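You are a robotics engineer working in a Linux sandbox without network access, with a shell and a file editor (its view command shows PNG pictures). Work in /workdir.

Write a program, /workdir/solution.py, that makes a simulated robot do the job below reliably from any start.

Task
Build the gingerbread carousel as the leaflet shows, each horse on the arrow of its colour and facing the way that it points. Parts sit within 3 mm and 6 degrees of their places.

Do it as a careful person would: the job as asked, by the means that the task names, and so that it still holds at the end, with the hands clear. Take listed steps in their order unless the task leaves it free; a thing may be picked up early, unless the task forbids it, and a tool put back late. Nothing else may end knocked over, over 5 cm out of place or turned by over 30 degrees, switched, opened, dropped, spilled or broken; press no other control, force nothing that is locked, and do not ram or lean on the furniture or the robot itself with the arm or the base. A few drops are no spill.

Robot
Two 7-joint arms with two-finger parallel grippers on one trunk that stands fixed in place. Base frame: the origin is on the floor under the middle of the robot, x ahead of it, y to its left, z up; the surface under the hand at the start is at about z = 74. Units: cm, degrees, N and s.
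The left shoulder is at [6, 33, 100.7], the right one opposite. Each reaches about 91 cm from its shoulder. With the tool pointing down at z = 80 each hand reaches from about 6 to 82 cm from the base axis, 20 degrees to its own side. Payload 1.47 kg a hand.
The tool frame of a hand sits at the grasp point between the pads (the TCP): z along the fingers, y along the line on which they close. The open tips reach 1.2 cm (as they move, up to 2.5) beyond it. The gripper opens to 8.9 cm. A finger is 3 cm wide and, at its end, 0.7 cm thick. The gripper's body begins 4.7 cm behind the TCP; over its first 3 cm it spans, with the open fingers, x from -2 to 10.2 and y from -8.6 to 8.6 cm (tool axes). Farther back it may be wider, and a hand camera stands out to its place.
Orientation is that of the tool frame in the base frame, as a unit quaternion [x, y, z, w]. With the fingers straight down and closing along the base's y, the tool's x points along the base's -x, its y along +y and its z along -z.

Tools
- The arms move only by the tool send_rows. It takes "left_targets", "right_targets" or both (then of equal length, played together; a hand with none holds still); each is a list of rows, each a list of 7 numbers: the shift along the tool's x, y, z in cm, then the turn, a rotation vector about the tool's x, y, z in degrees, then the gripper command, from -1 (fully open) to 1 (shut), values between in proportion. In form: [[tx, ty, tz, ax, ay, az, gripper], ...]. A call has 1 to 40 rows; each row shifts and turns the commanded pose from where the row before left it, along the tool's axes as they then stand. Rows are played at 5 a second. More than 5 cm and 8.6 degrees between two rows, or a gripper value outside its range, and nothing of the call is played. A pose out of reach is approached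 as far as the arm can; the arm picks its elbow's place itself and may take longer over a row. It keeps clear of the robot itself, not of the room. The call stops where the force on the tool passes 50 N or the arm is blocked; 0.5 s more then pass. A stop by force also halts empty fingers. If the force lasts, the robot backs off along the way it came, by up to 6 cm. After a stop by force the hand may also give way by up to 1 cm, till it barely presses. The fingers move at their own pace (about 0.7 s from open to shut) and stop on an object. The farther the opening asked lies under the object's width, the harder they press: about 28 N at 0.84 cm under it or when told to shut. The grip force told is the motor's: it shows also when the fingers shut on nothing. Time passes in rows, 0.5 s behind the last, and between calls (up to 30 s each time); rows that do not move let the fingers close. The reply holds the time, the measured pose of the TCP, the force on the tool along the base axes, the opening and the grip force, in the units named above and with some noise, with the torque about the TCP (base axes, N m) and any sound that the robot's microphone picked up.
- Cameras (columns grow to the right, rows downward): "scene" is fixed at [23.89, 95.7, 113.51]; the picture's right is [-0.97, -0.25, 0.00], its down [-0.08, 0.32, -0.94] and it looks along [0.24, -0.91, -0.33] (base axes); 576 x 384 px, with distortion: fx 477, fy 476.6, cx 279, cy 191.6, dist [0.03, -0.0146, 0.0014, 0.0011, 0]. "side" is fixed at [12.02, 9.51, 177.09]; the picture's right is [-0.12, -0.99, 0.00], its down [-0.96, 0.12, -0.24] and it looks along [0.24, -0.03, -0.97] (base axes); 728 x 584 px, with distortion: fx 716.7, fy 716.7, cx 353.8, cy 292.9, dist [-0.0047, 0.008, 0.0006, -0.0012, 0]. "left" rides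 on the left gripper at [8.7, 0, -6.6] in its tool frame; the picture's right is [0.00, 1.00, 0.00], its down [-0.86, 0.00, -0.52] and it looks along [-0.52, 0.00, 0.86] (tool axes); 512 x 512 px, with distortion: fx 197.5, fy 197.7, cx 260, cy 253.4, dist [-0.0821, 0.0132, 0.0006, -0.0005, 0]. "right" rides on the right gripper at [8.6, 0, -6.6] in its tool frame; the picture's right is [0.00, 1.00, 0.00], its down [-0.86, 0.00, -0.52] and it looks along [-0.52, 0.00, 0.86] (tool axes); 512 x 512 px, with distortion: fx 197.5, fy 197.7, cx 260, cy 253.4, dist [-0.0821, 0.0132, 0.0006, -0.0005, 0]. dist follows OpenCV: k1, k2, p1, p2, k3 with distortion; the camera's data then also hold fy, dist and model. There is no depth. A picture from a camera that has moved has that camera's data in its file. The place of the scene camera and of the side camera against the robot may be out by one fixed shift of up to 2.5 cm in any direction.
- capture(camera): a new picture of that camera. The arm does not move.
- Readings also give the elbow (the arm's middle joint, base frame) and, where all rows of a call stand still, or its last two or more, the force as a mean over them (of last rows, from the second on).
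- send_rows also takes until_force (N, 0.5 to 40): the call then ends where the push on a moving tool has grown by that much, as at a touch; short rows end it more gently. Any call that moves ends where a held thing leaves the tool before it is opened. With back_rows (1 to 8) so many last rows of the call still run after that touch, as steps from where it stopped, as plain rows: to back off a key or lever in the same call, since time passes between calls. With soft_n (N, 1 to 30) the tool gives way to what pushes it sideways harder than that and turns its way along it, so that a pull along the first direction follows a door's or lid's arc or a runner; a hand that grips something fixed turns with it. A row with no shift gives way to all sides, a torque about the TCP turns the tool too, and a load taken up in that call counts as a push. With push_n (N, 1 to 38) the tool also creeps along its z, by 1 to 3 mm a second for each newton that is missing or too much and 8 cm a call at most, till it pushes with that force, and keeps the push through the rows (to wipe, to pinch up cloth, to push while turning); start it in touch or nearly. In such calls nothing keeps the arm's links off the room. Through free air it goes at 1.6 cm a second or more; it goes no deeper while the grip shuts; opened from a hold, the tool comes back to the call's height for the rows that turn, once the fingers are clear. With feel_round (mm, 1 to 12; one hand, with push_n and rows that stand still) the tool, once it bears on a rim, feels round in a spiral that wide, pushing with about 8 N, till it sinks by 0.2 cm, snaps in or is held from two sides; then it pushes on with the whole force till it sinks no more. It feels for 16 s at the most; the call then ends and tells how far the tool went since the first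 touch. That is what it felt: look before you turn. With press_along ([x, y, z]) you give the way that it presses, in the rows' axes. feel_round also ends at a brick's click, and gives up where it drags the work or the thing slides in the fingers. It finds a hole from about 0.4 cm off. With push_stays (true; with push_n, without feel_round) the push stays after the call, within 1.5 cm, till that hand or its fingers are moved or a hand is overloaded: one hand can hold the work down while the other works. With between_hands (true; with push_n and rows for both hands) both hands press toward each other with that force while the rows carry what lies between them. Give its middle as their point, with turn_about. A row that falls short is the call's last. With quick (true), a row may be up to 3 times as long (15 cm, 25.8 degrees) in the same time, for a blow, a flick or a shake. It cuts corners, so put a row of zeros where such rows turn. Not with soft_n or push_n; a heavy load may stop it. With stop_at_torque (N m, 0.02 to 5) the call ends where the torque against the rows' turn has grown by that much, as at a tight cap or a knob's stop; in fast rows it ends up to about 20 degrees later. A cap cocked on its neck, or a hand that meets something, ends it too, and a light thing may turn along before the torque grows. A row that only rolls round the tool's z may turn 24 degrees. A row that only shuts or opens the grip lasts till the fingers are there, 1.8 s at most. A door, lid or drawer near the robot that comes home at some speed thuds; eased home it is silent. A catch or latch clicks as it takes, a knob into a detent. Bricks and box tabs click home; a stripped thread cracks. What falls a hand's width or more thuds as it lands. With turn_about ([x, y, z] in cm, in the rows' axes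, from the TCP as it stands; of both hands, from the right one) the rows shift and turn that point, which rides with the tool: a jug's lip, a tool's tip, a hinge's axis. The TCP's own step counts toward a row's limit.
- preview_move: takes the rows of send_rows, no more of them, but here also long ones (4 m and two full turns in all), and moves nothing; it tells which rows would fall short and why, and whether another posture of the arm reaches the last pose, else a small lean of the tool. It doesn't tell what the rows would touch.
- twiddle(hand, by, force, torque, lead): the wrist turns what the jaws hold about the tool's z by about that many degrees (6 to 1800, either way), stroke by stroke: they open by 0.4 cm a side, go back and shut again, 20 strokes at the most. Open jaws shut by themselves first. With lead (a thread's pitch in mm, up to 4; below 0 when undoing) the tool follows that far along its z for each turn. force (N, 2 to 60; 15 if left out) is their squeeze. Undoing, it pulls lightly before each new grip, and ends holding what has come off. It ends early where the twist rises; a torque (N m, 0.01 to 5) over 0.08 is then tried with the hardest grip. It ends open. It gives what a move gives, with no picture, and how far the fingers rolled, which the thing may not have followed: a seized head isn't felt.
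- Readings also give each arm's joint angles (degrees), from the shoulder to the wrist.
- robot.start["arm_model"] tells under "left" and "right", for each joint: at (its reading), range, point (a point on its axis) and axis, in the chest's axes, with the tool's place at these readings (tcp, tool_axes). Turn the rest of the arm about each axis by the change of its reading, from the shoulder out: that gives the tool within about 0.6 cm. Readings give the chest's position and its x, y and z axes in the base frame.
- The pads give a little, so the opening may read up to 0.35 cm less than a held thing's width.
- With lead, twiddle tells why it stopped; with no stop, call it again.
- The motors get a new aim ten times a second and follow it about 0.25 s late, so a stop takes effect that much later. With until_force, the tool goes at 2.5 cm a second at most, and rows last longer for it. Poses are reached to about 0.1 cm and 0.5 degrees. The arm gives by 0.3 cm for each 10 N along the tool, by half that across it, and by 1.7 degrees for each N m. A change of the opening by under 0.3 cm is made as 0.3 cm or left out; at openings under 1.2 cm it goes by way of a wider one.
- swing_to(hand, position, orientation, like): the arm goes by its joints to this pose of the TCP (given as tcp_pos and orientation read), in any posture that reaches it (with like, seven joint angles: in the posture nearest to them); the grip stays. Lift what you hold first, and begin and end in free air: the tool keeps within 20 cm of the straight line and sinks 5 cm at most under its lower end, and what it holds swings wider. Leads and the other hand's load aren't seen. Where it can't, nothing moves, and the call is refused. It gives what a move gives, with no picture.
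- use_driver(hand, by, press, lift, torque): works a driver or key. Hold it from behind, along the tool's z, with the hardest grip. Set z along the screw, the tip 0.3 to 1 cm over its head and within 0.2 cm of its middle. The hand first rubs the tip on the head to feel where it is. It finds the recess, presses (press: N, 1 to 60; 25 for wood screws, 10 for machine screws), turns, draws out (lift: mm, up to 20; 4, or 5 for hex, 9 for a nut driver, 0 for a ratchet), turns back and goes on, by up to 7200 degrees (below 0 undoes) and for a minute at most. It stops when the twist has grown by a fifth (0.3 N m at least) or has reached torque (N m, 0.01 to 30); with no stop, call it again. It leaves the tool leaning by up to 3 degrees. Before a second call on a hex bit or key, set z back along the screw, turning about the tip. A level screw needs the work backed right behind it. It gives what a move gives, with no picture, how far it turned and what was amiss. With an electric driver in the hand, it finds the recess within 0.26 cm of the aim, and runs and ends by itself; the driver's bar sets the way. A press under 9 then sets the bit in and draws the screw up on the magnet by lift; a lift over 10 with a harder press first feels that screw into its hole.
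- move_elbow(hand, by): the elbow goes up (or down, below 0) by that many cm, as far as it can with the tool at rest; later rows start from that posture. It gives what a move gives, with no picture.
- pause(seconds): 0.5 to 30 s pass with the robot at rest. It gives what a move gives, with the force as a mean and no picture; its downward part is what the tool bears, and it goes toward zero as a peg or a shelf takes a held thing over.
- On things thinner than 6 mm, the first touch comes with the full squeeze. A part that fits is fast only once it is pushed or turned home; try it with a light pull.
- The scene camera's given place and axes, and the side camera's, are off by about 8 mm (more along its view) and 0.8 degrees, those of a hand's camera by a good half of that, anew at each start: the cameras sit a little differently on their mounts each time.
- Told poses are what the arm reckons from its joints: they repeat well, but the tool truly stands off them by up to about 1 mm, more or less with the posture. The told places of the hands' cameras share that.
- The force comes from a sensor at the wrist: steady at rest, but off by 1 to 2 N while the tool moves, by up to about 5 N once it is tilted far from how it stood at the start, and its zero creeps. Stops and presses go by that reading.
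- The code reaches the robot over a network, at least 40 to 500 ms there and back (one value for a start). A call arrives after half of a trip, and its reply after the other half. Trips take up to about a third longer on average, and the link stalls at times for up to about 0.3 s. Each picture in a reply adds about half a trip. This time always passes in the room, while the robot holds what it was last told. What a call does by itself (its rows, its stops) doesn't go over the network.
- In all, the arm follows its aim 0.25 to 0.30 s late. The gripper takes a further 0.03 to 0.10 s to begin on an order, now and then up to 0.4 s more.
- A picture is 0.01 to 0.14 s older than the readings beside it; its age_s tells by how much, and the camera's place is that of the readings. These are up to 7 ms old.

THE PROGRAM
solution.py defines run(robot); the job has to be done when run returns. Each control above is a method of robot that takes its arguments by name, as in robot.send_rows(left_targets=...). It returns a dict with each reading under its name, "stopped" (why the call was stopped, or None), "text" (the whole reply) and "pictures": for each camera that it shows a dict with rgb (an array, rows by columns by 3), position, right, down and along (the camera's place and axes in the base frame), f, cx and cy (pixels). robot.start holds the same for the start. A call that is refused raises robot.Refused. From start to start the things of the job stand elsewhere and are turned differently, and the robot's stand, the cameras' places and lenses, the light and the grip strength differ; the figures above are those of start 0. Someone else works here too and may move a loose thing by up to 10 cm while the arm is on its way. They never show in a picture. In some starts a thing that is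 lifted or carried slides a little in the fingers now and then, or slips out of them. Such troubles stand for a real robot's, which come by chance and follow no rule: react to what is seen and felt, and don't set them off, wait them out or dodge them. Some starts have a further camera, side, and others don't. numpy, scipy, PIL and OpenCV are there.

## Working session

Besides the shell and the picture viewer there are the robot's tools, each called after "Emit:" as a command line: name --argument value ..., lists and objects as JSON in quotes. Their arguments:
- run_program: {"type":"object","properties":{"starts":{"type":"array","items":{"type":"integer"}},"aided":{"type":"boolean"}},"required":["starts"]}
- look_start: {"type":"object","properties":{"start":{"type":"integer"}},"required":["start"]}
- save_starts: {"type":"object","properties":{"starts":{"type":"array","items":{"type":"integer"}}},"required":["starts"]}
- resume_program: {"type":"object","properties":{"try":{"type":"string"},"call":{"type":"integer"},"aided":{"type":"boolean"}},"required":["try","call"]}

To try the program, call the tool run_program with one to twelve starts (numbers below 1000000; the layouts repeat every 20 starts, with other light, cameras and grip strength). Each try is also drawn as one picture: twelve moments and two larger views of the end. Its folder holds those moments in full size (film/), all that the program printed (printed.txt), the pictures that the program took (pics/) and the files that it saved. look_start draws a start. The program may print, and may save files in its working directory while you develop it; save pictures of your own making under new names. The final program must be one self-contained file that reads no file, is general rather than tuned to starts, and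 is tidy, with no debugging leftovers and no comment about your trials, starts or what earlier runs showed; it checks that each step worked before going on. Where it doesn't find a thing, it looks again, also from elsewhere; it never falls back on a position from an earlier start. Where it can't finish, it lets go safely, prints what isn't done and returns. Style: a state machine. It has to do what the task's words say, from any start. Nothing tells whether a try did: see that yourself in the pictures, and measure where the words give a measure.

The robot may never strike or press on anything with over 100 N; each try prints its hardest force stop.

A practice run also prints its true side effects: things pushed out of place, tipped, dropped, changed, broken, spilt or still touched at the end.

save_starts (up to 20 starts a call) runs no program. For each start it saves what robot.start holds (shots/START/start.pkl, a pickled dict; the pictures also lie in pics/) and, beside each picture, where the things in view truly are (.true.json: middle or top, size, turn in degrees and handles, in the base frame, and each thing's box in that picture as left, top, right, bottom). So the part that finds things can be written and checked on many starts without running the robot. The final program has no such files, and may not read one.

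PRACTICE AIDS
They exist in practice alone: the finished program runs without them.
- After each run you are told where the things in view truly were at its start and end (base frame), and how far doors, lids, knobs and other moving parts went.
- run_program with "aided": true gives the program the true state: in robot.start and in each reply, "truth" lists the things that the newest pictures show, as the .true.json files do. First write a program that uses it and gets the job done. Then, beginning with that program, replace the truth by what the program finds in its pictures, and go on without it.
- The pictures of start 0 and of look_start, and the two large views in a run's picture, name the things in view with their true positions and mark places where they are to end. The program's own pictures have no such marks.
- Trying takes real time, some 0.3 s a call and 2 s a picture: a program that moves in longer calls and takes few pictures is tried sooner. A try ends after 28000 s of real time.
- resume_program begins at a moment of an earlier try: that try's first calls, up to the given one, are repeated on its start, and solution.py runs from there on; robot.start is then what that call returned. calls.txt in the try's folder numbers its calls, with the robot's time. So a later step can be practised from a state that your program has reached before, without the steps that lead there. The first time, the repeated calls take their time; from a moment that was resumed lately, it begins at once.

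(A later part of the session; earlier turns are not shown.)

```bash
cd /workdir; cat src/a_head.py src/b_models.py
```

```text
"""Builds the gingerbread carousel.

Each hand camera is first calibrated on the carousel's base. Every part is then found by its
colours, measured by fitting a solid model to the edges in the pictures, gripped lightly, measured
again in the fingers and lowered into its seat under a force guard. Units: cm, degrees, N.
"""
from collections import namedtuple

import cv2
import numpy as np
from scipy.ndimage import gaussian_filter1d, map_coordinates
from scipy.optimize import least_squares
from scipy.spatial import ConvexHull
from scipy.spatial.transform import Rotation


# ---------------------------------------------------------------------------------- geometry

def pose(place=(0, 0, 0), rotation=None):
    """A 4 x 4 rigid transform."""
    T = np.eye(4)
    T[:3, 3] = place
    if rotation is not None:
        T[:3, :3] = rotation.as_matrix()
    return T


def turn(axes, *angles):
    return pose(rotation=Rotation.from_euler(axes, angles if len(angles) > 1 else angles[0], degrees=True))


def upright(place, yaw=0.0):
    return pose(place) @ turn('z', yaw)


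def pointing_down(place, yaw, pitch=0.0, roll=0.0):
    """A tool pose with the fingers down and the camera's side toward yaw."""
    return upright(place, yaw) @ turn('XYX', 180, -pitch, roll)


def step(six):
    """The transform of a shift (cm) and a rotation vector (degrees)."""
    return pose(six[:3], Rotation.from_rotvec(six[3:], degrees=True))


def unstep(T):
    return np.r_[T[:3, 3], Rotation.from_matrix(T[:3, :3]).as_rotvec(degrees=True)]


def inverse(T):
    return np.linalg.inv(T)


def apply(T, points):
    return np.asarray(points, float) @ T[:3, :3].T + T[:3, 3]


def shifted(T, by):
    return pose(by) @ T


def raised(T, by):
    return shifted(T, (0, 0, by))


def at_height(T, height):
    return raised(T, height - T[2, 3])


def levelled(T, axes, within):
    """T, turned so that one of the given axes is plumb, if it nearly is."""
    for axis in T[:3, axes].T:
        if abs(axis[2]) > np.cos(np.radians(within)):
            return pose(T[:3, 3], Rotation.from_rotvec(np.cross(axis, (0, 0, np.sign(axis[2])))) * Rotation.from_matrix(T[:3, :3]))
    return T


def yaw_of(T):
    return np.degrees(np.arctan2(T[1, 0], T[0, 0]))


def pitch_of(tool):
    """How far a tool leans toward its camera's side."""
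    return -np.degrees(np.arcsin(tool[2, 0]))


def tilt_of(T):
    return np.degrees(np.arccos(min(1.0, abs(T[2, 2]))))


def wrap(angle):
    return (angle + 180) % 360 - 180


def apart(A, B):
    """The level distance between two poses."""
    return np.linalg.norm(A[:2, 3] - B[:2, 3])


def unit(vectors):
    return vectors / np.linalg.norm(vectors, axis=-1, keepdims=True)


def lattice(*axes):
    return np.stack(np.meshgrid(*axes, indexing='ij'), -1).reshape(-1, len(axes))


def span(reach, pitch):
    count = int(round(reach / pitch))
    return np.arange(-count, count + 1) * pitch


class Solid:
    """A convex piece of a model. Its colour may be None (any); a mute piece only hides others."""

    def __init__(self, colour, points, mute=False):
        hull = ConvexHull(points)
        facet, corner = np.nonzero(hull.neighbors > np.arange(len(hull.neighbors))[:, None])
        self.colour, self.mute = colour, mute
        self.points = hull.points[hull.vertices]
        self.centre = self.points.mean(0)
        self.radius = np.linalg.norm(self.points - self.centre, axis=1).max()
        self.facets = hull.equations
        self.planes = np.unique(hull.equations.round(6), axis=0)
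        self.sides = np.c_[facet, hull.neighbors[facet, corner]]
        self.ends = hull.points[hull.simplices[facet[:, None], (corner[:, None] + [1, 2]) % 3]]

    def outline(self, eye, spacing):
        """Points along the silhouette seen from eye, and the outward directions across the view."""
        facing = self.facets[:, :3] @ eye + self.facets[:, 3] > 0
        ends = self.ends[facing[self.sides[:, 0]] != facing[self.sides[:, 1]]]
        if not len(ends):
            return np.zeros((0, 3)), np.zeros((0, 3))
        across = np.cross(ends[:, 1] - ends[:, 0], unit(ends.mean(1) - eye))
        lengths = np.linalg.norm(across, axis=1)
        total = np.cumsum(lengths)
        marks = np.arange(spacing / 2, total[-1], spacing)
        which = np.searchsorted(total, marks)
        share = ((total[which] - marks) / lengths[which])[:, None]
        points = ends[which, 0] * share + ends[which, 1] * (1 - share)
        outward = unit(across[which])
        return points, outward * np.sign(np.sum(outward * (points - self.centre), 1))[:, None]

    def ranges(self, eye, rays):
        """How far each ray from eye runs till it meets the piece (inf if it misses)."""
        ranges = np.full(len(rays), np.inf)
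        near = np.linalg.norm(np.cross(rays, self.centre - eye), axis=1) < self.radius
        slope = rays[near] @ self.planes[:, :3].T + 1e-12
        crossing = -(self.planes[:, :3] @ eye + self.planes[:, 3]) / slope
        enter = np.where(slope < 0, crossing, 0).max(1, initial=0)
        leave = np.where(slope > 0, crossing, np.inf).min(1)
        ranges[near] = np.where(enter < leave, enter, np.inf)
        return ranges


def inner_points(pieces, count=50):
    """Points spread through some pieces of a model."""
    random = np.random.default_rng(0)
    sizes, points = np.array([piece.radius ** 2 for piece in pieces]), []
    for piece in random.choice(pieces, count, p=sizes / sizes.sum()):
        a, b = random.choice(piece.points, 2)
        point = a + random.beta(0.4, 0.4) * (b - a)
        points.append(point - 0.12 * unit(point - piece.centre + 1e-6))
    return np.array(points)


def lathe(profile, at=(0, 0), sides=32):
    """The corners of a body of revolution with the given (radius, height) profile."""
    angles = (np.arange(sides) + 0.5) * 2 * np.pi / sides
    return [(at[0] + r * np.cos(a), at[1] + r * np.sin(a), z) for r, z in profile for a in angles]


def disc(radius, low, high, at=(0, 0), sides=32):
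    return lathe([(radius, low), (radius, high)], at, sides)


def slab(outline, thickness):
    """The corners of an upright plate with the given (x, z) outline."""
    return [(x, y, z) for x, z in outline for y in (-thickness / 2, thickness / 2)]


def box(xs, ys, zs):
    return lattice(xs, ys, zs)


# ---------------------------------------------------------------------------- the kit's parts

ARROW_COLOURS = ('yellow', 'purple', 'pink', 'blue', 'green')
HOLES = [turn('z', 72 * k) @ pose((7.8, 0, 0)) for k in range(5)]
SLOTS = [turn('z', 72 * k + 36) @ upright((6.4, 0, 0), 90) for k in range(5)]


def base_model(colours):
    """The base, with its origin in the middle of its top."""
    model = [Solid('brown', disc(9.4, -1.5, 0), mute=True), Solid(None, disc(1.84, 0, 0.002))]
    for hole, slot, colour in zip(HOLES, SLOTS, colours):
        head = [(x, y, z) for x, y in ((1.8, -1.5), (1.8, 1.5), (3.22, 0)) for z in (0, 0.066)]
        model += [Solid('dark', disc(0.52, 0, 0.002, hole[:2, 3], 16)),
                  Solid(colour, apply(slot, box((-1.92, 1.8), (-1.11, 1.11), (0, 0.066)))),
                  Solid(colour, apply(slot, head)),
                  Solid('dark', apply(slot, box((-1.53, 1.53), (-0.43, 0.43), (0.066, 0.068))))]
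    return model


def horse_model(colour):
    """A horse that faces +x, with its origin under the middle of its foot."""
    dough = [
        [(-1.3, 0), (1.3, 0), (1.48, 0.2), (1.48, 1.93), (-1.48, 1.93), (-1.48, 0.2)],
        [(-1.46, 1.93), (-0.95, 1.93), (-0.76, 3.0), (-1.43, 2.73)],
        [(-1.43, 2.73), (-0.76, 3.0), (-1.83, 3.53)],
        [(0.61, 1.93), (1.22, 1.93), (1.22, 3.0), (0.61, 3.0)],
        [(1.75, 2.43), (2.02, 2.55), (1.88, 3.5), (1.55, 3.7), (1.55, 3.03)],
        [(-0.76, 3.0), (-0.1, 2.88), (1.55, 3.03), (1.55, 4.24), (-1.52, 4.24), (-1.83, 3.53)],
        [(-2.5, 3.0), (-2.35, 2.96), (-1.83, 3.53), (-1.52, 4.24), (-2.11, 4.38), (-2.5, 3.66)],
        [(0.47, 4.24), (1.55, 4.24), (1.88, 5.57), (1.73, 6.0), (1.48, 5.8), (0.8, 5.2)],
        [(1.55, 4.65), (2.36, 4.26), (2.51, 4.6), (2.25, 5.12), (1.88, 5.57), (1.5, 5.2)]]
    icing = [[(-1.11, 4.4), (0.45, 4.38), (0.43, 4.26), (-1.1, 4.26)],
             [(-1.1, 4.26), (0.43, 4.26), (0.3, 3.48), (-0.4, 3.15), (-1.01, 3.46)],
             [(0.45, 4.55), (0.8, 4.48), (1.07, 5.03), (0.72, 5.43)],
             [(1.07, 5.03), (1.55, 5.46), (1.42, 5.85), (0.72, 5.43)]]
    return [Solid('brown', slab(part, 0.8)) for part in dough] + [Solid(colour, slab(part, 0.9)) for part in icing]


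def star_model():
    """The star in the x-z plane, with its origin at the end of its pin."""
    corners = [((0.83 if k % 2 else 1.67) * np.sin(k * np.pi / 5), 3.6 + (0.83 if k % 2 else 1.67) * np.cos(k * np.pi / 5))
               for k in range(10)]
    rays = [[corners[k - 1], corners[k], corners[k + 1], (0, 3.6)] for k in range(0, 10, 2)]
    return [Solid('yellow', slab(ray, 0.8)) for ray in rays] + [Solid(None, lathe([(0.13, 0), (0.26, 0.15), (0.26, 2.8)], sides=12))]


def piping(start, end):
    """A line of white icing on the roof, between two (radius, angle) places."""
    a, b = (radius * np.array([np.cos(np.radians(angle)), np.sin(np.radians(angle))]) for radius, angle in (start, end))
    side = 0.1 * unit(b - a)[::-1] * [1, -1]
    return Solid('white', [(*corner, z) for corner in (a - side, a + side, b - side, b + side) for z in (0.85, 0.99)])


def roof_model():
    """The roof, with its origin in the middle of its underside."""
    model = [Solid('brown', disc(9.5, 0, 0.85, sides=72)), Solid('brown', disc(2.0, 0.85, 2.45)), Solid(None, disc(0.7, 2.45, 2.452))]
    model += [Solid(None, disc(0.65, 0.85, 0.852, hole[:2, 3], 20)) for hole in HOLES]
    model += [piping((3.0, angle), (6.18, angle)) for angle in range(0, 360, 72)]
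    return model + [piping((9.21, angle), (8.9, angle + half)) for angle in range(0, 360, 18) for half in (-9, 9)]


def column_model():
    model = [Solid('tan', lathe([(1.68, 0), (1.8, 0.15), (1.8, 2.55)]))]
    for ring in 2.68 + 1.53 * np.arange(5):
        model += [Solid('white', disc(1.91, ring - 0.125, ring + 0.125)), Solid('tan', disc(1.8, ring + 0.125, min(ring + 1.405, 9.6)))]
    return model + [Solid('tan', lathe([(0.55, 9.6), (0.55, 10.3), (0.3, 10.8)], sides=16))]


def stripe_patch(start, first):
    """An eighth of a turn of a stick's red spiral, which rises by 4.5 cm a turn from the angle start."""
    return Solid('red', [apply(turn('z', start + angle), (0.503, 0, np.clip(angle / 80 + side, 0.15, 11.45)))
                         for angle in first + np.array([0, 22.5, 45]) for side in (-0.38, 0.38)])


STICK = [Solid('candy', lathe([(0.35, 0), (0.5, 0.15), (0.5, 11.45), (0.35, 11.6)], sides=16))]
STRIPED_STICK = STICK + [stripe_patch(start, first) for start in (0, 180) for first in np.arange(11.25, 900, 45)]
GUMDROP = [Solid('green', lathe([(1.11, 0), (1.11, 1.2), (0.87, 1.85), (0.4, 2.14), (0.05, 2.19)]))]
CONE = [Solid('tan', lathe([(2.54, 0), (2.62, 0.1), (2.62, 1.45), (2.45, 2.18), (0.71, 5.62)])),
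        Solid('dark', disc(0.28, 5.62, 5.622, sides=12))]
STAR, ROOF, COLUMN = star_model(), roof_model(), column_model()

# Plainer shapes for the search, in the colours that the parts blur to from afar.
PLAIN_STICK = [Solid('striped', disc(0.49, 0, 11.6, sides=12))]
PLAIN_COLUMN = [Solid('wafer', disc(1.85, 0, 9.6))]
PLAIN_ROOF = [Solid('brown', disc(8.9, 0.75, 0.85)), Solid('brown', disc(2.0, 0.85, 2.45))]
PLAIN_ROOF += [Solid('white', disc(0.65, 0.85, 0.852, hole[:2, 3], 12)) for hole in HOLES]


def finger_reach(opening):
    """How far the fingertips lie beyond the TCP."""
    return float(np.interp(opening, [1, 4, 7, 8.9], [2.5, 2.3, 1.85, 1.2]))


def hand_model(opening):
    """The gripper and its camera in the tool frame."""
    tip, half = finger_reach(opening), opening / 2
    model = [box((-3, 3.4), (-5.8, 5.8), (-20, -5.2)), box((-6, -3), (-2, 2), (-14, -7.3))]
    for side in (-1, 1):
        link = [(half + 0.2, tip - 4), (half + 1.5, tip - 4), (5.8 + 0.32 * opening, tip - 6.5), (5.8, -5.5), (1.2, -5.5)]
        model += [box((-1.52, 1.52), (side * half, side * (half + 0.72)), (tip - 3.9, tip)),
                  box((-0.95, 0.95), (side * half, side * (half + 1.45)), (tip - 4.2, tip - 0.8)),
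                  [(x, side * y, z) for x in (-1.35, 1.35) for y, z in link]]
    return [Solid('dark', points) for points in model]
```

```bash
cd /workdir; cat src/d_motion.py
```

```text
# ------------------------------------------------------------------------------------ motion

FULL_OPENING = 8.9
CAMERA = np.array([8.7, 0, -6.6])       # in the tool frame
PALM = -4.2                             # how far back along the tool's z a held part may reach
WRIST = 24.7                            # how far the wrist lies behind the TCP


# A grip: the opening on the way down, the thing's greatest and least width, how much less is asked, and the least force.
Jaws = namedtuple('Jaws', 'clear widest narrowest under force')


class Mishap(Exception):
    """The job can't be finished."""


def lowest_tip(tool, opening):
    """The height of the fingertips' lowest edge."""
    return apply(tool, box((-1.5, 1.5), [0], [finger_reach(opening)]))[:, 2].min()


def corner_grip(place, yaw, lean, jaws):
    """The tool's pose with the fingertips as low as place and the pads beside it; if it leans, their lower corners."""
    tool = pointing_down((0, 0, 0), yaw, lean)
    pad = apply(tool, (np.clip(lean / 30, -1, 1), 0, finger_reach(jaws.widest) - 0.5))
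    return shifted(tool, np.subtract(place, (*pad[:2], lowest_tip(tool, jaws.widest))))


def hand_clearance(tool, opening, points):
    """The least gap between points and the room that the hand sweeps as it comes down to this pose."""
    tip, half, leans = finger_reach(opening), opening / 2, tilt_of(tool) > 1
    blocks = [(-1.55, 1.55, half + 0.75, tip), (-1, 1, half + 1.5, tip - 0.8), (-1.4, 1.4, half + 3.3, tip - 4.2),
              (-1.4, 1.4, 5.8 + 0.32 * opening, tip - 5.3), (-3, 3.5, 5.9, -4.7), (-6, 6, 6, -7.3), (3, 10.6, 2.6, -5.8),
              (-9, 9, 9, -20)]
    points = points[np.linalg.norm(points[:, :2] - apply(tool, (0, 0, -12))[:2], axis=1) < (24 if leans else 13)]
    x, y, z = apply(inverse(tool), np.vstack([points - (0, 0, up) for up in range(0, 14 if leans else 1, 2)])).T
    return min(np.max([back - x, x - front, abs(y) - side, z - low], axis=0).min(initial=9) for back, front, side, low in blocks)


def joint_chain(model, angles):
    """The elbow's place and the tool's pose, in the chest's frame, at these joint angles."""
    axes = unit(np.array(model['axis'], float))
    turns = Rotation.from_rotvec(axes * (np.asarray(angles) - model['at'])[:, None], degrees=True).as_matrix()
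    R, shift, joints = np.eye(3), np.zeros(3), []
    for point, joint_turn in zip(np.array(model['point'], float), turns):
        joints.append(R @ point + shift)
        shift, R = shift + R @ (point - joint_turn @ point), R @ joint_turn
    return joints[3], R @ model['tcp'] + shift, R @ np.array(model['tool_axes']).T


class Arm:
    """One arm with its gripper and camera. readings is shared by both arms."""

    def __init__(self, robot, side, readings):
        self.robot, self.side, self.readings = robot, side, readings
        self.sign = 1 if side == 'left' else -1
        self.model = robot.start['arm_model'][side]
        self.chest = np.array(readings['chest position'], float)
        self.shoulder = pose(self.chest + self.model['point'][1])
        self.asked = FULL_OPENING
        self.forget()

    def forget(self):
        """Goes back to the told poses of the TCP and the camera."""
        self.mount, self.cast = np.eye(4), None
        self.offset, self.eye_offset = np.zeros(3), np.zeros(3)     # what the told places of the TCP and the camera lack
        self.aim = self.tool

    @property
    def tool(self):
        return pose(self.readings[self.side + '_tcp_pos'] + self.offset, Rotation.from_quat(self.readings[self.side + '_orientation']))

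    @property
    def opening(self):
        return self.readings[self.side + '_opening']

    @property
    def squeeze(self):
        return self.readings[self.side + '_grip_force']

    @property
    def force(self):
        return np.array(self.readings[self.side + '_force'])

    def heading(self, T):
        offset = T[:2, 3] - self.shoulder[:2, 3]
        return np.degrees(np.arctan2(offset[1], offset[0]))

    def note(self, reply):
        """Keeps a reply's readings. True if its move ran to the end."""
        self.readings.update(reply)
        if 'heard: crash' in reply['text']:
            raise Mishap('something broke')
        miss = unstep(inverse(self.aim) @ self.tool)
        if reply['stopped'] or np.linalg.norm(miss[:3]) > 0.6 or np.linalg.norm(miss[3:]) > 2.5:
            self.aim = self.tool
            return False
        return True

    def posture(self, goal):
        """Joint angles for the pose, with the elbow up and no farther out than the shoulder."""
        heading = self.heading(goal)
        usual = np.array([-self.sign * heading, 0, 0, 115, 0, 65, -self.sign * np.clip(wrap(heading - yaw_of(goal)), -165, 165)])
        low, high = np.array(self.model['range'], float).T + [[3], [-3]]
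        low[0], high[0] = -85, 85

        def errors(angles):
            elbow, place, axes = joint_chain(self.model, angles)
            twist = Rotation.from_matrix(goal[:3, :3].T @ axes).as_rotvec()
            outward = max(0, self.sign * (elbow[1] - self.model['point'][1][1]) + 3) if self.side == 'right' else 0
            return np.r_[place + self.chest - goal[:3, 3], 30 * twist, 0.002 * (angles - usual)[[0, 2]], 0.15 * outward]

        return least_squares(errors, np.clip(usual, low + 1, high - 1), bounds=(low, high)).x

    def reaches(self, goal):
        """Whether the joints have a posture for the pose, also somewhat higher up."""
        for T in (goal, raised(goal, 12)):
            _, place, axes = joint_chain(self.model, self.posture(T))
            if np.linalg.norm(place + self.chest - T[:3, 3]) > 0.3 or abs(axes - T[:3, :3]).max() > 0.02:
                return False
        return True

    def within_reach(self, T):
        """T, or the nearest place at its height that the wrist reaches."""
        *way, up = apply(T, (0, 0, -WRIST)) - self.shoulder[:3, 3]
        reach, farthest = np.hypot(*way), 7.6 + np.sqrt(max(63 ** 2 - up ** 2, 0))
        return shifted(T, np.array([*way, 0]) * (np.clip(reach, 22, farthest) / reach - 1))

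    def level_way(self, start, goal, pace):
        """Legs from start to goal on which the wrist turns the way that keeps it within its range."""
        first, last = (self.heading(T) + wrap(yaw_of(T) - self.heading(T)) for T in (start, goal))
        middle = pointing_down((start[:3, 3] + goal[:3, 3]) / 2, (first + last) / 2, (pitch_of(start) + pitch_of(goal)) / 2)
        return [(middle, pace), (goal, pace)]

    def swing(self, goal):
        """Goes through free air, by the joints if the robot finds a way."""
        try:
            reply = self.robot.swing_to(hand=self.side, position=(goal[:3, 3] - self.offset).tolist(), like=self.posture(goal).tolist(),
                                        orientation=Rotation.from_matrix(goal[:3, :3]).as_quat().tolist())
        except self.robot.Refused:
            return self.move(*self.level_way(self.aim, goal, 3))
        self.aim = goal
        return self.note(reply)

    def move(self, *legs, **guards):
        """Goes along straight lines and settles; each leg is a (pose, cm per row) pair. True if nothing stopped it."""
        rows, jaws = [], 1 - 2 * self.asked / FULL_OPENING
        for goal, pace in legs:
            start = self.aim
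            shift, twist = goal[:3, 3] - start[:3, 3], unstep(inverse(start) @ goal)[3:]
            count = int(np.ceil(max(np.linalg.norm(shift) / pace, np.linalg.norm(twist) / 8, 1)))
            for k in range(count):
                axes = (start @ step(np.r_[0, 0, 0, twist * k / count]))[:3, :3]
                rows.append([*(axes.T @ shift / count), *(twist / count), jaws])
            self.aim = goal
        return self.send(rows + [[0] * 6 + [jaws]], **guards)

    def send(self, rows, **guards):
        for first in range(0, len(rows), 40):
            reply = self.robot.send_rows(**{self.side + '_targets': np.array(rows[first:first + 40]).tolist()}, **guards)
            if reply['stopped']:
                break
        return self.note(reply)

    def grip(self, *openings):
        """Takes the jaws to these openings, one after the other."""
        self.asked = openings[-1]
        self.send([[0] * 6 + [1 - 2 * opening / FULL_OPENING] for opening in openings])

    def pinch(self, jaws):
        """Shuts lightly on a brittle thing. False if nothing is there.

        The jaws press hard once they are asked for a millimetre less than a rigid thing's width. Short
        of that their force varies from one shutting to the next, so they try till it is enough.
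        """
        width = jaws.widest
        self.grip(width + 0.02)
        for attempt in range(12):
            if self.squeeze >= jaws.force * (1 if attempt < 8 else 0.6):
                return True
            if self.squeeze > 0.6:
                width = max(width, self.opening - 0.03)
            else:
                width = max(jaws.narrowest, min(width, self.opening + 0.01))
            self.grip(width + 0.5, width - jaws.under)
        return False

    def look(self):
        view = View(self.robot.capture(camera=self.side)['pictures'][self.side], self.mount, self.eye_offset, self.cast)
        view.tool, view.open_rows = self.tool, 0.6 * len(view.rgb)
        view.others = [(hand_model(self.opening), view.tool)]
        return view

    def adopt(self, views, mount, shift):
        """Takes on a calibration, and makes the told places of the TCP agree with those of the camera."""
        terms = np.vstack([np.c_[view.tool[:3, :3], np.eye(3)] for view in views] + [np.c_[np.zeros((3, 3)), 0.3 * np.eye(3)]])
        gaps = np.concatenate([view.told[:3, 3] - view.tool[:3, 3] for view in views] + [np.zeros(3)])
        self.mount, self.cast = mount, np.median([view.cast for view in views], axis=0)
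        self.eye_offset, self.offset = shift, shift + np.linalg.lstsq(terms, gaps, rcond=None)[0][3:]
        self.aim = shifted(self.aim, self.offset)

    def lower(self, goal, pace, force):
        """Goes down to goal under a force guard. False if something holds the tool back.

        The guard may also trip in free air, so one stop that leaves no load behind doesn't count.
        """
        unloaded, height = self.force[2], np.inf
        while True:
            arrived = self.move((goal, pace), until_force=force)
            if self.force[2] - unloaded > 0.7 * force:
                return False
            if arrived or self.tool[2, 3] < goal[2, 3] + 0.12:
                return True
            if height - self.tool[2, 3] < 0.15:
                return False
            height = self.tool[2, 3]
```

```bash
cd /workdir; sed -n 1,460p src/e_job.py
```

```text
# ------------------------------------------------------------------------ the kinds of parts

BASE_HEIGHT = 78.4      # first guess at the base's top; the calibration measures it
BOARD = -3.0            # the board's top, from the base's top
LEANS = -55, 35         # how far a hand may lean with its fingertips on the board
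PARKING = 46            # how far beside the base an idle hand waits


class Kind:
    """What is known of one kind of part. Heights count from its origin, which is at its bottom."""
    waits = BOARD       # the height of its origin at the start, from the base's top
    racked = 0          # how deep it stands in its rack
    host = None         # the kind that it goes onto, if not the base
    sinks = 1.6         # how far it goes down from the first touch of its seat
    floor = 1.7         # the height of what lies under the fingertips when it is seated
    symmetry = 0        # the turn that leaves it the same; 0 if it is round
    spins = ()          # turns that only its fine marks tell apart
    flip = None         # the turn upside down that leaves its outline much the same
    sway = 14           # how far it may pivot between the pads
    soft = False        # whether it gives in the grip
    waists = [0.9]      # the heights at which it may be gripped when it has fallen over
    girth = 0.4         # half its thickness there
    edge_jaws = None    # the grip across its edges there, if it is flat
    slant = 0           # how much that grip's line rises
    samples = None      # points inside it by their colours, the most telling colour first
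    rights = 3          # the tilt from which it rights itself on the board; None if it can't stand there

    def __init__(self, name, model, marks, hold, jaws, mate, **traits):
        self.name, self.model, self.marks, self.jaws = name, model, marks, jaws
        self.hold = hold                    # the height of the TCP in the grip
        self.mate = mate                    # the radius of what fits its seat
        self.plain = self.fine = model      # for the search, and for close views
        self.__dict__.update(traits)
        self.points = np.vstack([piece.points for piece in model])
        self.height = self.points[:, 2].max()
        self.radius = np.hypot(*self.points[:, :2].T).max()
        self.flat = self.edge_jaws is not None
        self.tips = hold - finger_reach(jaws.widest)
        self.samples = self.samples or {colour: inner_points([piece for piece in self.plain if piece.colour == colour])
                                        for colour in (marks[0][0], 'brown') if any(piece.colour == colour for piece in self.plain)}

    def grip_pose(self, T, yaw, lean):
        """The tool's pose in the grip on a part that stands at T."""
        tool = corner_grip((*T[:2, 3], T[2, 3] + self.tips), yaw, lean, self.jaws)
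        return T @ inverse(upright(T[:3, 3], yaw_of(T))) @ tool


def horse_kind(colour):
    return Kind(colour + ' horse', horse_model(colour), [(colour, 4.3, 0, 0.8), (colour, 4.7, 0.8, 0.3)],
                5.6, Jaws(2.0, 0.9, 0.9, 0.085, 2), 1.5,
                waits=-2.4, racked=1.2, symmetry=360, waists=[4.1], edge_jaws=Jaws(6.5, 5.2, 4.6, 0.085, 2), slant=12)


KINDS = {kind.name: kind for kind in (
    Kind('column', COLUMN, [('wafer', z, 0.8, 0.9) for z in (1, 3, 5, 7)] + [('tan', 9.6, 0.8, 0.9), ('wafer', 0, 3, -0.3)],
         8.8, Jaws(5.0, 3.6, 3.5, 0.085, 2), 1.8, plain=PLAIN_COLUMN, waists=[5.2], girth=1.8, rights=10),
    Kind('stick', STICK, [('striped', z, radius, share) for z in range(3, 12) for radius, share in ((0, 0.9), (1.6, -1))],
         10.0, Jaws(2.2, 1.0, 1.0, 0.215, 3), 0.5,
         waits=-1.6, racked=1.6, plain=PLAIN_STICK, fine=STRIPED_STICK, spins=range(0, 180, 12), waists=[7.5, 10.8], girth=0.5,
         flip=pose((0, 0, 11.6)) @ turn('xz', 180, 28), samples={'rosy': np.linspace((0, 0, 0.3), (0, 0, 11.3), 30)}),
    Kind('roof', ROOF, [('brown', 0.8, 4.5, 0.8), ('brown', 0.8, 7, 0.8), ('white', 0, 11.5, 0.8)],
         3.3, Jaws(5.4, 4.02, 3.95, 0.18, 2.8), 7.8,
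         sinks=2.0, floor=0.85, symmetry=72, spins=range(0, 72, 18), soft=True, plain=PLAIN_ROOF, girth=8,
         flip=pose((0, 0, 0.85)) @ turn('x', 180)),
    Kind('gumdrop', GUMDROP, [('green', 0.8, 0.4, 0.9), ('green', 1.6, 0, 0.9)],
         2.75, Jaws(3.5, 2.24, 2.08, 0.085, 1.6), 0.55, host='stick', sinks=1.2, floor=0.1, sway=0, girth=1.1, rights=35),
    Kind('cone', CONE, [('tan', 1, 1.6, 0.9), ('tan', 3, 0.8, 0.9), ('tan', 5, 0, 0.9)],
         2.5, Jaws(6.5, 5.22, 4.95, 0.085, 2), 2.05, host='roof', floor=0.15, sway=18, waists=[1.2], girth=2.3, rights=35),
    Kind('star', STAR, [('yellow', 3.6, 0, 0.9), ('yellow', 3.9, 0.5, 0.6)],
         5.5, Jaws(2.0, 0.8, 0.8, 0.085, 2), 0.26, host='cone', waits=-1.6, racked=1.7, symmetry=180, sway=0,
         waists=[4.1], rights=None, edge_jaws=Jaws(4.6, 3.3, 2.7, 0.085, 2)))}
BASE_MARKS = [(colour, 0, 6.4, 0.05) for colour in ARROW_COLOURS] + [('brown', 0, 3.4, 0.8)]


# A grip on a part that lies at pose. back is the hand's lean that stands the part up, or None if it can't lean so far.
Grip = namedtuple('Grip', 'cost arm pose tool jaws back')


class Part:
    """One part. seat is its place in the base's frame, and pose is where it was seen to wait (None: unknown).

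    Once it has strayed, last is the place where it was last known to be.
    """

    def __init__(self, kind, seat):
        self.kind, self.seat, self.pose, self.last, self.placed, self.tries = kind, seat, None, None, False, 0


def slack(level, height, tilt=0, yaw=3):
    return level, level, height, tilt, tilt, yaw


def rack_shape(kind, place):
    """The top of the rack round a part that waits at this place, as a list of (model, pose) pairs."""
    return [([Solid('tan', disc(2.2, -0.5, kind.racked, sides=8))], pose(place))] if kind.racked else []


def standing_pose(views, kind, place, reach, others):
    """The upright pose near a place that agrees best with the views, and its score."""
    return max((best_pose(views, kind.plain, upright(place, yaw), level_changes(reach, 0.3), others, margin=2)
                for yaw in np.arange(0, kind.symmetry or 1, 15 if kind.flat else 6)), key=lambda entry: entry[1])


def recognise(views, kind, place):
    """The best pose of a standing part of this kind near a place, and how sure it is (1 at most)."""
    rack = rack_shape(kind, place)
    T, score = standing_pose(views, kind, place, 0.9, rack)
    if score < 0.3:
        return T, 0
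    fit = Fit(views, kind.model, T, slack(0.3, 0.02), rack)
    return fit.pose, score * fit.support


def recognise_tumbled(clues, kind, guesses, place, floor, others):
    """The best fit of a part of this kind near a place, from these guesses and from any way in which it may lie."""
    views, tried = [clue.view for clue in clues], []
    axes, most = slice(0 if kind.symmetry else 2, 3), len(guesses) + (2 if kind.name == 'stick' else 6)

    def fit_near(T):
        T = with_spin(views, kind, T, others, 0.45)
        return Fit(views, kind.fine, T, slack(0.4, 0.4, 8, 8), others, T @ pose((0, 0, kind.height / 2)), reaches=(4, 3, 2, 1.5))

    def merit(fit):
        return fit.met * fit.support ** 3

    for T in guesses + tumbled_poses(clues, list(kind.samples.values()), place, floor):
        if kind.flip is not None and T[2, 2] < 0:
            T = T @ kind.flip
        if len(tried) < most and all(abs(T - U)[:3, axes].max() > 0.4 for U in tried):
            tried.append(T)
    best = max(map(fit_near, tried), key=merit)
    for _ in range(4):
        again = fit_near(best.pose)
        if merit(again) < 1.1 * merit(best):
            break
        best = again
    return best


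def with_spin(views, kind, T, others, slide=0):
    """T, spun about its axis and slid along it so that a stick's stripes or the roof's piping agree with the views."""
    if not kind.spins:
        return T
    slides = lattice([0], [0], span(slide, 0.15), [0], [0], [0])
    return max((best_pose(views, kind.fine, T @ turn('z', yaw), slides, others) for yaw in kind.spins), key=lambda entry: entry[1])[0]


def with_ends(views, T, others):
    """A stick's pose, screwed along its stripes to where they begin and end. Close views of an end count most."""
    heights, redness = np.arange(-3.8, 15.4, 0.1), 0
    for view in views:
        x, y, z = apply(inverse(T), view.eye)
        aside = (np.radians(80 * heights) - np.arctan2(y, x) + np.pi / 2) % np.pi - np.pi / 2
        points = apply(T @ turn('z', np.degrees(np.arctan2(y, x))), np.c_[0.5 * np.cos(aside), 0.5 * np.sin(aside), heights])
        pixels, size = view.project(points), np.hypot(x, y) / (x * x + y * y + (z - heights) ** 2)
        weight = np.cos(aside) * size ** 3 * view.shows(pixels) * in_sight(view, points, others)
        redness += weight * (sample(view.mask('rosy'), pixels) - 0.3)
    slide = heights[np.convolve(redness, np.ones(120), 'valid').argmax()] + 0.15
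    return T @ upright((0, 0, slide), 80 * slide)


def nearest_views(views, place, count=3):
    return sorted((view for view in views if view.shows(view.project(place), 25)),
                  key=lambda view: np.linalg.norm(view.eye - place))[:count]


# ----------------------------------------------------------------------------------- the job

BASE_OUTLINE = np.vstack([disc(10.8, BOARD, -2.5)] + [lathe([(radius, 0)]) for radius in (2.5, 5, 7.5, 9.5)])
LEAFLET = np.array([(14.6 + 0.58 * up, y, up - 4) for up in range(0, 28, 3) for y in range(-18, 25, 3)])
BOARD_PLACES = lattice(np.arange(-17, 9, 2.5), span(40, 2.5), [BOARD])
TABLE_ROOM = lattice(np.arange(-23, 14, 0.5), span(48, 0.5), np.arange(BOARD - 0.8, 15, 0.6))


class Job:
    """The state machine: each state is a method that returns the next one."""

    def __init__(self, robot):
        self.robot, readings = robot, dict(robot.start)
        self.arms = [Arm(robot, 'right', readings), Arm(robot, 'left', readings)]
        self.views = [View(picture) for picture in robot.start['pictures'].values()]
        self.parts, self.racks, self.parked, self.starts = [], [], set(), 0
        self.board = self.base = self.base_model = None     # the base's pose at first and now, and its model
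        self.arm = self.part = self.jaws = None             # what is in use
        self.pick_yaw = self.place_yaw = self.lean = None   # the hand's turn at the part and at its seat, and its lean
        self.pick = self.put = None                         # the tool's pose at the grip, and where a fallen part is set down
        self.grasp = self.seat = None                       # the held part's pose in the tool frame, and its seat as seen
        self.misses, self.aside = 0, None                   # failed tries at this seat, and how far off its middle the next one aims

    def run(self):
        state = self.find_base
        while state:
            try:
                state = state()
            except (Mishap, self.robot.Refused, np.linalg.LinAlgError) as reason:
                print('Stopped:', reason)
                state = self.give_up if state not in (self.give_up, self.finish) else None

    # ---- what is where

    def known(self, but=None, base=None):
        """Every part of known place but one, with its pose."""
        base = self.base if base is None else base
        return [(part, base @ part.seat if part.placed else part.pose) for part in self.parts
                if part is not but and (part.placed or part.pose is not None)]

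    def shapes(self, but=None, base=None):
        """What may hide a part, as (model, pose) pairs."""
        racks = [shape for kind, place in self.racks for shape in rack_shape(kind, place)]
        return [(part.kind.model, T) for part, T in self.known(but, base)] + racks

    def obstacles(self, but=None):
        racks = [place + lattice(span(2, 1), span(2.5, 1.25), [kind.racked]) for kind, place in self.racks]
        return np.vstack([apply(self.base, BASE_OUTLINE)] + [apply(T, part.kind.points) for part, T in self.known(but)] + racks)

    def surroundings(self):
        """What the hand has to keep clear of while it works on the present part."""
        return np.vstack([self.obstacles(but=self.part), apply(self.board, LEAFLET)])

    def nearest(self, name):
        """The part of this name whose seat is nearest to that of the present part."""
        return min((part for part in self.parts if part.kind.name == name), key=lambda part: apart(part.seat, self.part.seat))

    def is_vacant(self, T):
        taken = [(self.base, 10.5)] + [(U, 10 if part.kind.name == 'roof' else 1.6) for part, U in self.known()]
        return all(apart(T, U) > radius for U, radius in taken)

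    def ground(self, place):
        """The point of the roof, the base or the board that lies under a place."""
        roof = self.nearest('roof')
        top = roof.seat[2, 3] + roof.kind.floor if roof.placed else 0
        return np.append(place[:2], self.base[2, 3] + (top if apart(pose(place), self.base) < 9.5 else BOARD))

    def spot(self, views):
        """Gives every waiting part of unknown place the best place at which the views show one of its kind."""
        wanted = [part for part in self.parts if part.pose is None and part.last is None and not part.placed]
        for kind in sorted(dict.fromkeys(part.kind for part in wanted), key=lambda kind: -kind.radius):
            places = likely_places(views, kind.marks, self.base[2, 3] + kind.waits, max(2.2, kind.radius))
            found = [recognise(nearest_views(views, place), kind, place) for place in places
                     if nearest_views(views, place) and self.is_vacant(pose(place))]
            found = [T for T, sureness in sorted(found, key=lambda entry: -entry[1]) if sureness > 0.2]
            found = [T for k, T in enumerate(found) if self.is_vacant(T) and all(apart(T, U) > 1.5 for U in found[:k])]
            parts = [part for part in wanted if part.kind is kind]
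            for part, T in zip(parts, sorted(found[:len(parts)], key=lambda T: apart(T, self.base))):
                part.pose = T
                if kind.racked and not part.tries:
                    self.racks.append((kind, T[:3, 3]))

    def hunt(self, views, near=None):
        """The present part's pose, however it stands or lies, anywhere or near a place. None if the views don't show it."""
        kind, others = self.part.kind, [(self.base_model[:1], self.base)] + self.shapes(but=self.part)
        clues = {view: Clue(view, list(kind.samples), [(self.base_model, self.base)] + others[1:]) for view in views}
        room = apply(self.board, TABLE_ROOM)
        room = room if near is None else room[np.linalg.norm(room - near, axis=1) < 4]
        best = None
        for place in blobs(clues.values(), room, max(2 * kind.girth, 1.5)):
            nearest = [clues[view] for view in nearest_views(views, place, 4)]
            if len(nearest) > 1:
                guesses = [] if self.part.pose is None else [self.part.pose]
                if kind.rights:
                    guesses.append(standing_pose([clue.view for clue in nearest], kind, self.ground(place), 1.5, others)[0])
                fit = recognise_tumbled(nearest, kind, guesses, place, self.board[2, 3] + BOARD - 1.4, others)
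                if fit.support > 0.4 and fit.met > max(25, 10 * kind.height) and (best is None or fit.support > best.support):
                    best = fit
            if best and (best.support > 0.6 or best.met > 200):
                break
        return best and best.pose

    def refine(self, view, part):
        """Measures a standing part near where it was seen. None if it isn't there."""
        kind, others = part.kind, self.shapes(but=part)
        fit = Fit([view], kind.model, part.pose, slack(0.3, 0.02), others)
        if fit.support < 0.7:
            T, _ = best_pose([view], kind.model, part.pose, level_changes(0.6, 0.15, span(6, 3) if kind.symmetry else [0]), others)
            fit = max(fit, Fit([view], kind.model, T, slack(0.3, 0.02), others), key=lambda fit: fit.support)
        return fit.pose if fit.support > 0.4 else None

    def carousel_in(self, view, reaches=(0.45,)):
        """The base's pose as this view shows it, by the roof once that is on. None if it isn't there."""
        roof = self.nearest('roof')
        model, seat = (ROOF, roof.seat) if roof.placed else (self.base_model, np.eye(4))
        others = self.shapes(but=roof if roof.placed else None)
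        for reach in reaches:
            T, _ = best_pose([view], model, self.base @ seat, level_changes(reach, 0.15 if reach < 1 else 0.25), others)
            fit = Fit([view], model, T, (0.3, 0.3, 0.15, 0.3, 0.3, 0.7), others)
            if fit.support > 0.5:
                return fit.pose @ inverse(seat)
        return None

    def seat_in(self, view):
        """Where the present part's origin is to end, as this view shows it. None if the carousel isn't there."""
        base = self.carousel_in(view, (0.45, 11))
        if base is None:
            return None
        self.base = upright((*base[:2, 3], self.base[2, 3]), yaw_of(base))
        seat = base @ self.part.seat
        if self.part.kind.host:
            host = self.nearest(self.part.kind.host)
            T = Fit([view], host.kind.model, base @ host.seat, slack(0.15, 0.02, yaw=0.5), self.shapes(host, base)).pose
            seat = upright((*T[:2, 3], seat[2, 3]), yaw_of(seat))
        return seat

    def is_seated(self, view):
        """Whether the view shows the present part in its seat."""
        part, kind = self.part, self.part.kind
        base = self.base if kind.name == 'roof' else self.carousel_in(view)
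        if base is None:
            return False
        others = [(self.base_model[:1], base)] + self.shapes(part, base)
        fit = Fit([view], kind.fine, base @ part.seat, slack(0.1, 0.2, 1, 2), others)
        seat = inverse(base) @ fit.pose
        if (fit.support < 0.5 or apart(seat, part.seat) > 0.27 or not -0.35 < seat[2, 3] - part.seat[2, 3] < 0.25
                or np.linalg.norm(fit.change[3:6]) > 4.5):
            return False
        if kind.name in ('roof', 'cone'):
            part.seat = upright((*seat[:2, 3], part.seat[2, 3]), yaw_of(seat))
        return True

    # ---- getting about

    def free_height(self):
        """The TCP's height from which an empty hand may swing anywhere."""
        return max(self.obstacles()[:, 2].max(), self.base[2, 3] + 10) + 7.5

    def rise(self, arm):
        if arm.aim[2, 3] < self.free_height() - 0.5:
            arm.move((arm.within_reach(at_height(arm.aim, self.free_height())), 3))

    def park(self, arm):
        if arm not in self.parked:
            self.rise(arm)
            y = arm.sign * max(28 if arm.side == 'right' else 45, arm.sign * self.board[1, 3] + PARKING)
            arm.swing(pointing_down((35, y, self.base[2, 3] + 30), 0))
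            self.parked.add(arm)

    def use(self, arm):
        """Gives the room over the table to one arm."""
        self.park(self.arms[1 - self.arms.index(arm)])
        self.parked.discard(arm)
        self.arm = arm

    def intrusion(self, arm, place):
        """How much too near to the parked hand a working one is at this place."""
        return max(0, arm.sign * (self.board[1, 3] - place[1]) - PARKING + 15)

    def travel(self, goal):
        """Takes the empty hand to goal's place and turn, at a height clear of everything."""
        self.rise(self.arm)
        self.arm.swing(self.arm.within_reach(at_height(goal, max(goal[2, 3], self.free_height()))))

    def overview(self, turn_of_hand):
        """Two pictures of the working arm's side of the table."""
        views = []
        for ahead, aside in ((-13, 18), (-1, 30)):
            self.travel(pointing_down(self.board[:3, 3] + (ahead, self.arm.sign * aside, 24), turn_of_hand))
            views.append(self.arm.look())
        return views

    def views_round(self, place, height):
        """Pictures of a place from three sides, with the TCP at least this high over it and clear of everything."""
        self.use(min(self.arms, key=lambda arm: abs(apart(pose(place), arm.shoulder) - 45) - 5 * (arm is self.arm)
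                     + 5 * self.intrusion(arm, place - (0, 6 * arm.sign, 0))))
        arm, points, views = self.arm, self.surroundings(), []
        for yaw in (-120, 0, 120):
            station = arm.within_reach(pointing_down(place + (0, 0, height), arm.heading(pose(place)) + yaw))
            while hand_clearance(station, arm.opening, points) < 1.5 and station[2, 3] < self.free_height():
                station = arm.within_reach(raised(station, 1.5))
            self.travel(station)
            if arm.aim[2, 3] > station[2, 3] + 0.5:
                arm.move((station, 2))
            views.append(arm.look())
        return views

    def cost(self, arm, tool, jaws, points):
        """How awkward a pose of the tool is, by the room round the hand and the wrist, the wrist's turn and the arm's reach."""
        wrist = tool @ pose((0, 0, -WRIST))
        twist, reach = abs(wrap(yaw_of(tool) - arm.heading(wrist))), apart(wrist, arm.shoulder)
        points = points[points[:, 2] > lowest_tip(tool, jaws.widest) - 0.05]
        return (20 * max(0, 1.0 - hand_clearance(tool, jaws.clear, points)) + twist / 300 + max(0, twist - 150) / 4
                + max(0, reach - 58) / 3 + max(0, 26 - reach) / 3 + reach / 100 + 0.15 * (arm is not self.arm)
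                + 3 * max(0, self.board[1, 3] - 48 - wrist[1, 3]) + 3 * max(self.intrusion(arm, T[:3, 3]) for T in (tool, wrist)))

    # ---- getting ready

    def find_base(self):
        """Finds the base in the pictures at hand, else in new ones."""
        self.starts += 1
        if self.starts > 4:
            raise Mishap('the base could not be measured')
        for place in likely_places(self.views, BASE_MARKS, BASE_HEIGHT, 8)[:3]:
            misfit, base, colours = min((arrow_ring(view, place) for view in self.views), key=lambda entry: entry[0])
            if misfit < 0.8:
                self.board = self.base = base
                self.base_model, self.parts = base_model(colours), list_parts(colours)
                return self.calibrate_cameras
        return self.look_for_base

    def look_for_base(self):
        self.views, self.parked = [], set()
        for arm in self.arms:
            for y in (8, 32):
                arm.swing(pointing_down((34 + 3 * self.starts, arm.sign * y, BASE_HEIGHT + 30), -arm.sign * 20 * self.starts))
                self.views.append(arm.look())
        return self.find_base

    def calibrate_cameras(self):
        """Each hand camera sees the base from several sides and heights, which shows how it sits on its mount."""
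        overview = []
        for arm in self.arms:
            self.use(arm)
            arm.forget()
            fits, guess = [], self.base
            for station in calibration_stations(arm, self.base):
                self.travel(station)
                if arm.aim[2, 3] > station[2, 3] + 0.1:
                    arm.move((station, 2.5))
                view = arm.look()
                T, _ = best_pose([view], self.base_model, guess, level_changes(3, 0.25, span(3, 3)), margin=2)
                fit = Fit([view], self.base_model, T, (1, 1, 1, 2, 2, 2), reaches=(4, 3, 2, 1.5))
                if fit.support > 0.6:
                    fits.append((view, fit))
                    guess = at_height(self.base, fit.pose[2, 3])
            mount, base, misfit = calibrate(fits, self.base) if len(fits) > 4 else (None, None, np.inf)
            if misfit > 2.5 or (overview and apart(base, self.base) > 0.7):
                self.rise(arm)
                return self.look_for_base
            if not overview:
                self.board = self.base = base
            arm.adopt([view for view, _ in fits], mount, self.base[:3, 3] - base[:3, 3])
            overview += self.overview(0)
        self.spot(overview)
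        return self.choose

    # ---- taking a part

    def plans(self, lean):
        """The ways to take the present part to its seat with this lean: (cost, arm, turn at the part, turn at the seat)."""
        part, kind = self.part, self.part.kind
        seat, points, plans = self.base @ part.seat, self.surroundings(), []

        def cost(arm, T, yaw):
            beside = np.linalg.norm(points[:, :2] - T[:2, 3], axis=1) > kind.mate + 0.5
            return self.cost(arm, kind.grip_pose(T, yaw, lean), kind.jaws, points[beside])

        for arm in self.arms:
            picks = yaw_of(part.pose) + np.arange(0, 360, 180 if kind.flat else kind.symmetry or 15)
            pick_costs = [cost(arm, part.pose, yaw) for yaw in picks]
            if kind.symmetry:
                plans += [(price + cost(arm, seat, yaw + turned), arm, yaw, yaw + turned) for price, yaw in zip(pick_costs, picks)
                          for turned in yaw_of(seat) - yaw_of(part.pose) + np.arange(0, 360, kind.symmetry)]
            else:
                plans += [(min(pick_costs) + cost(arm, seat, yaw), arm, picks[np.argmin(pick_costs)], yaw) for yaw in picks]
        return plans

    def choose(self):
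        """Takes the next part, the arm for it, and the hand's turn at both ends. The hand leans only for want of room."""
        self.part = part = next((part for part in self.parts if not part.placed), None)
        if part is None:
            print('The carousel is built.')
            return self.finish
```

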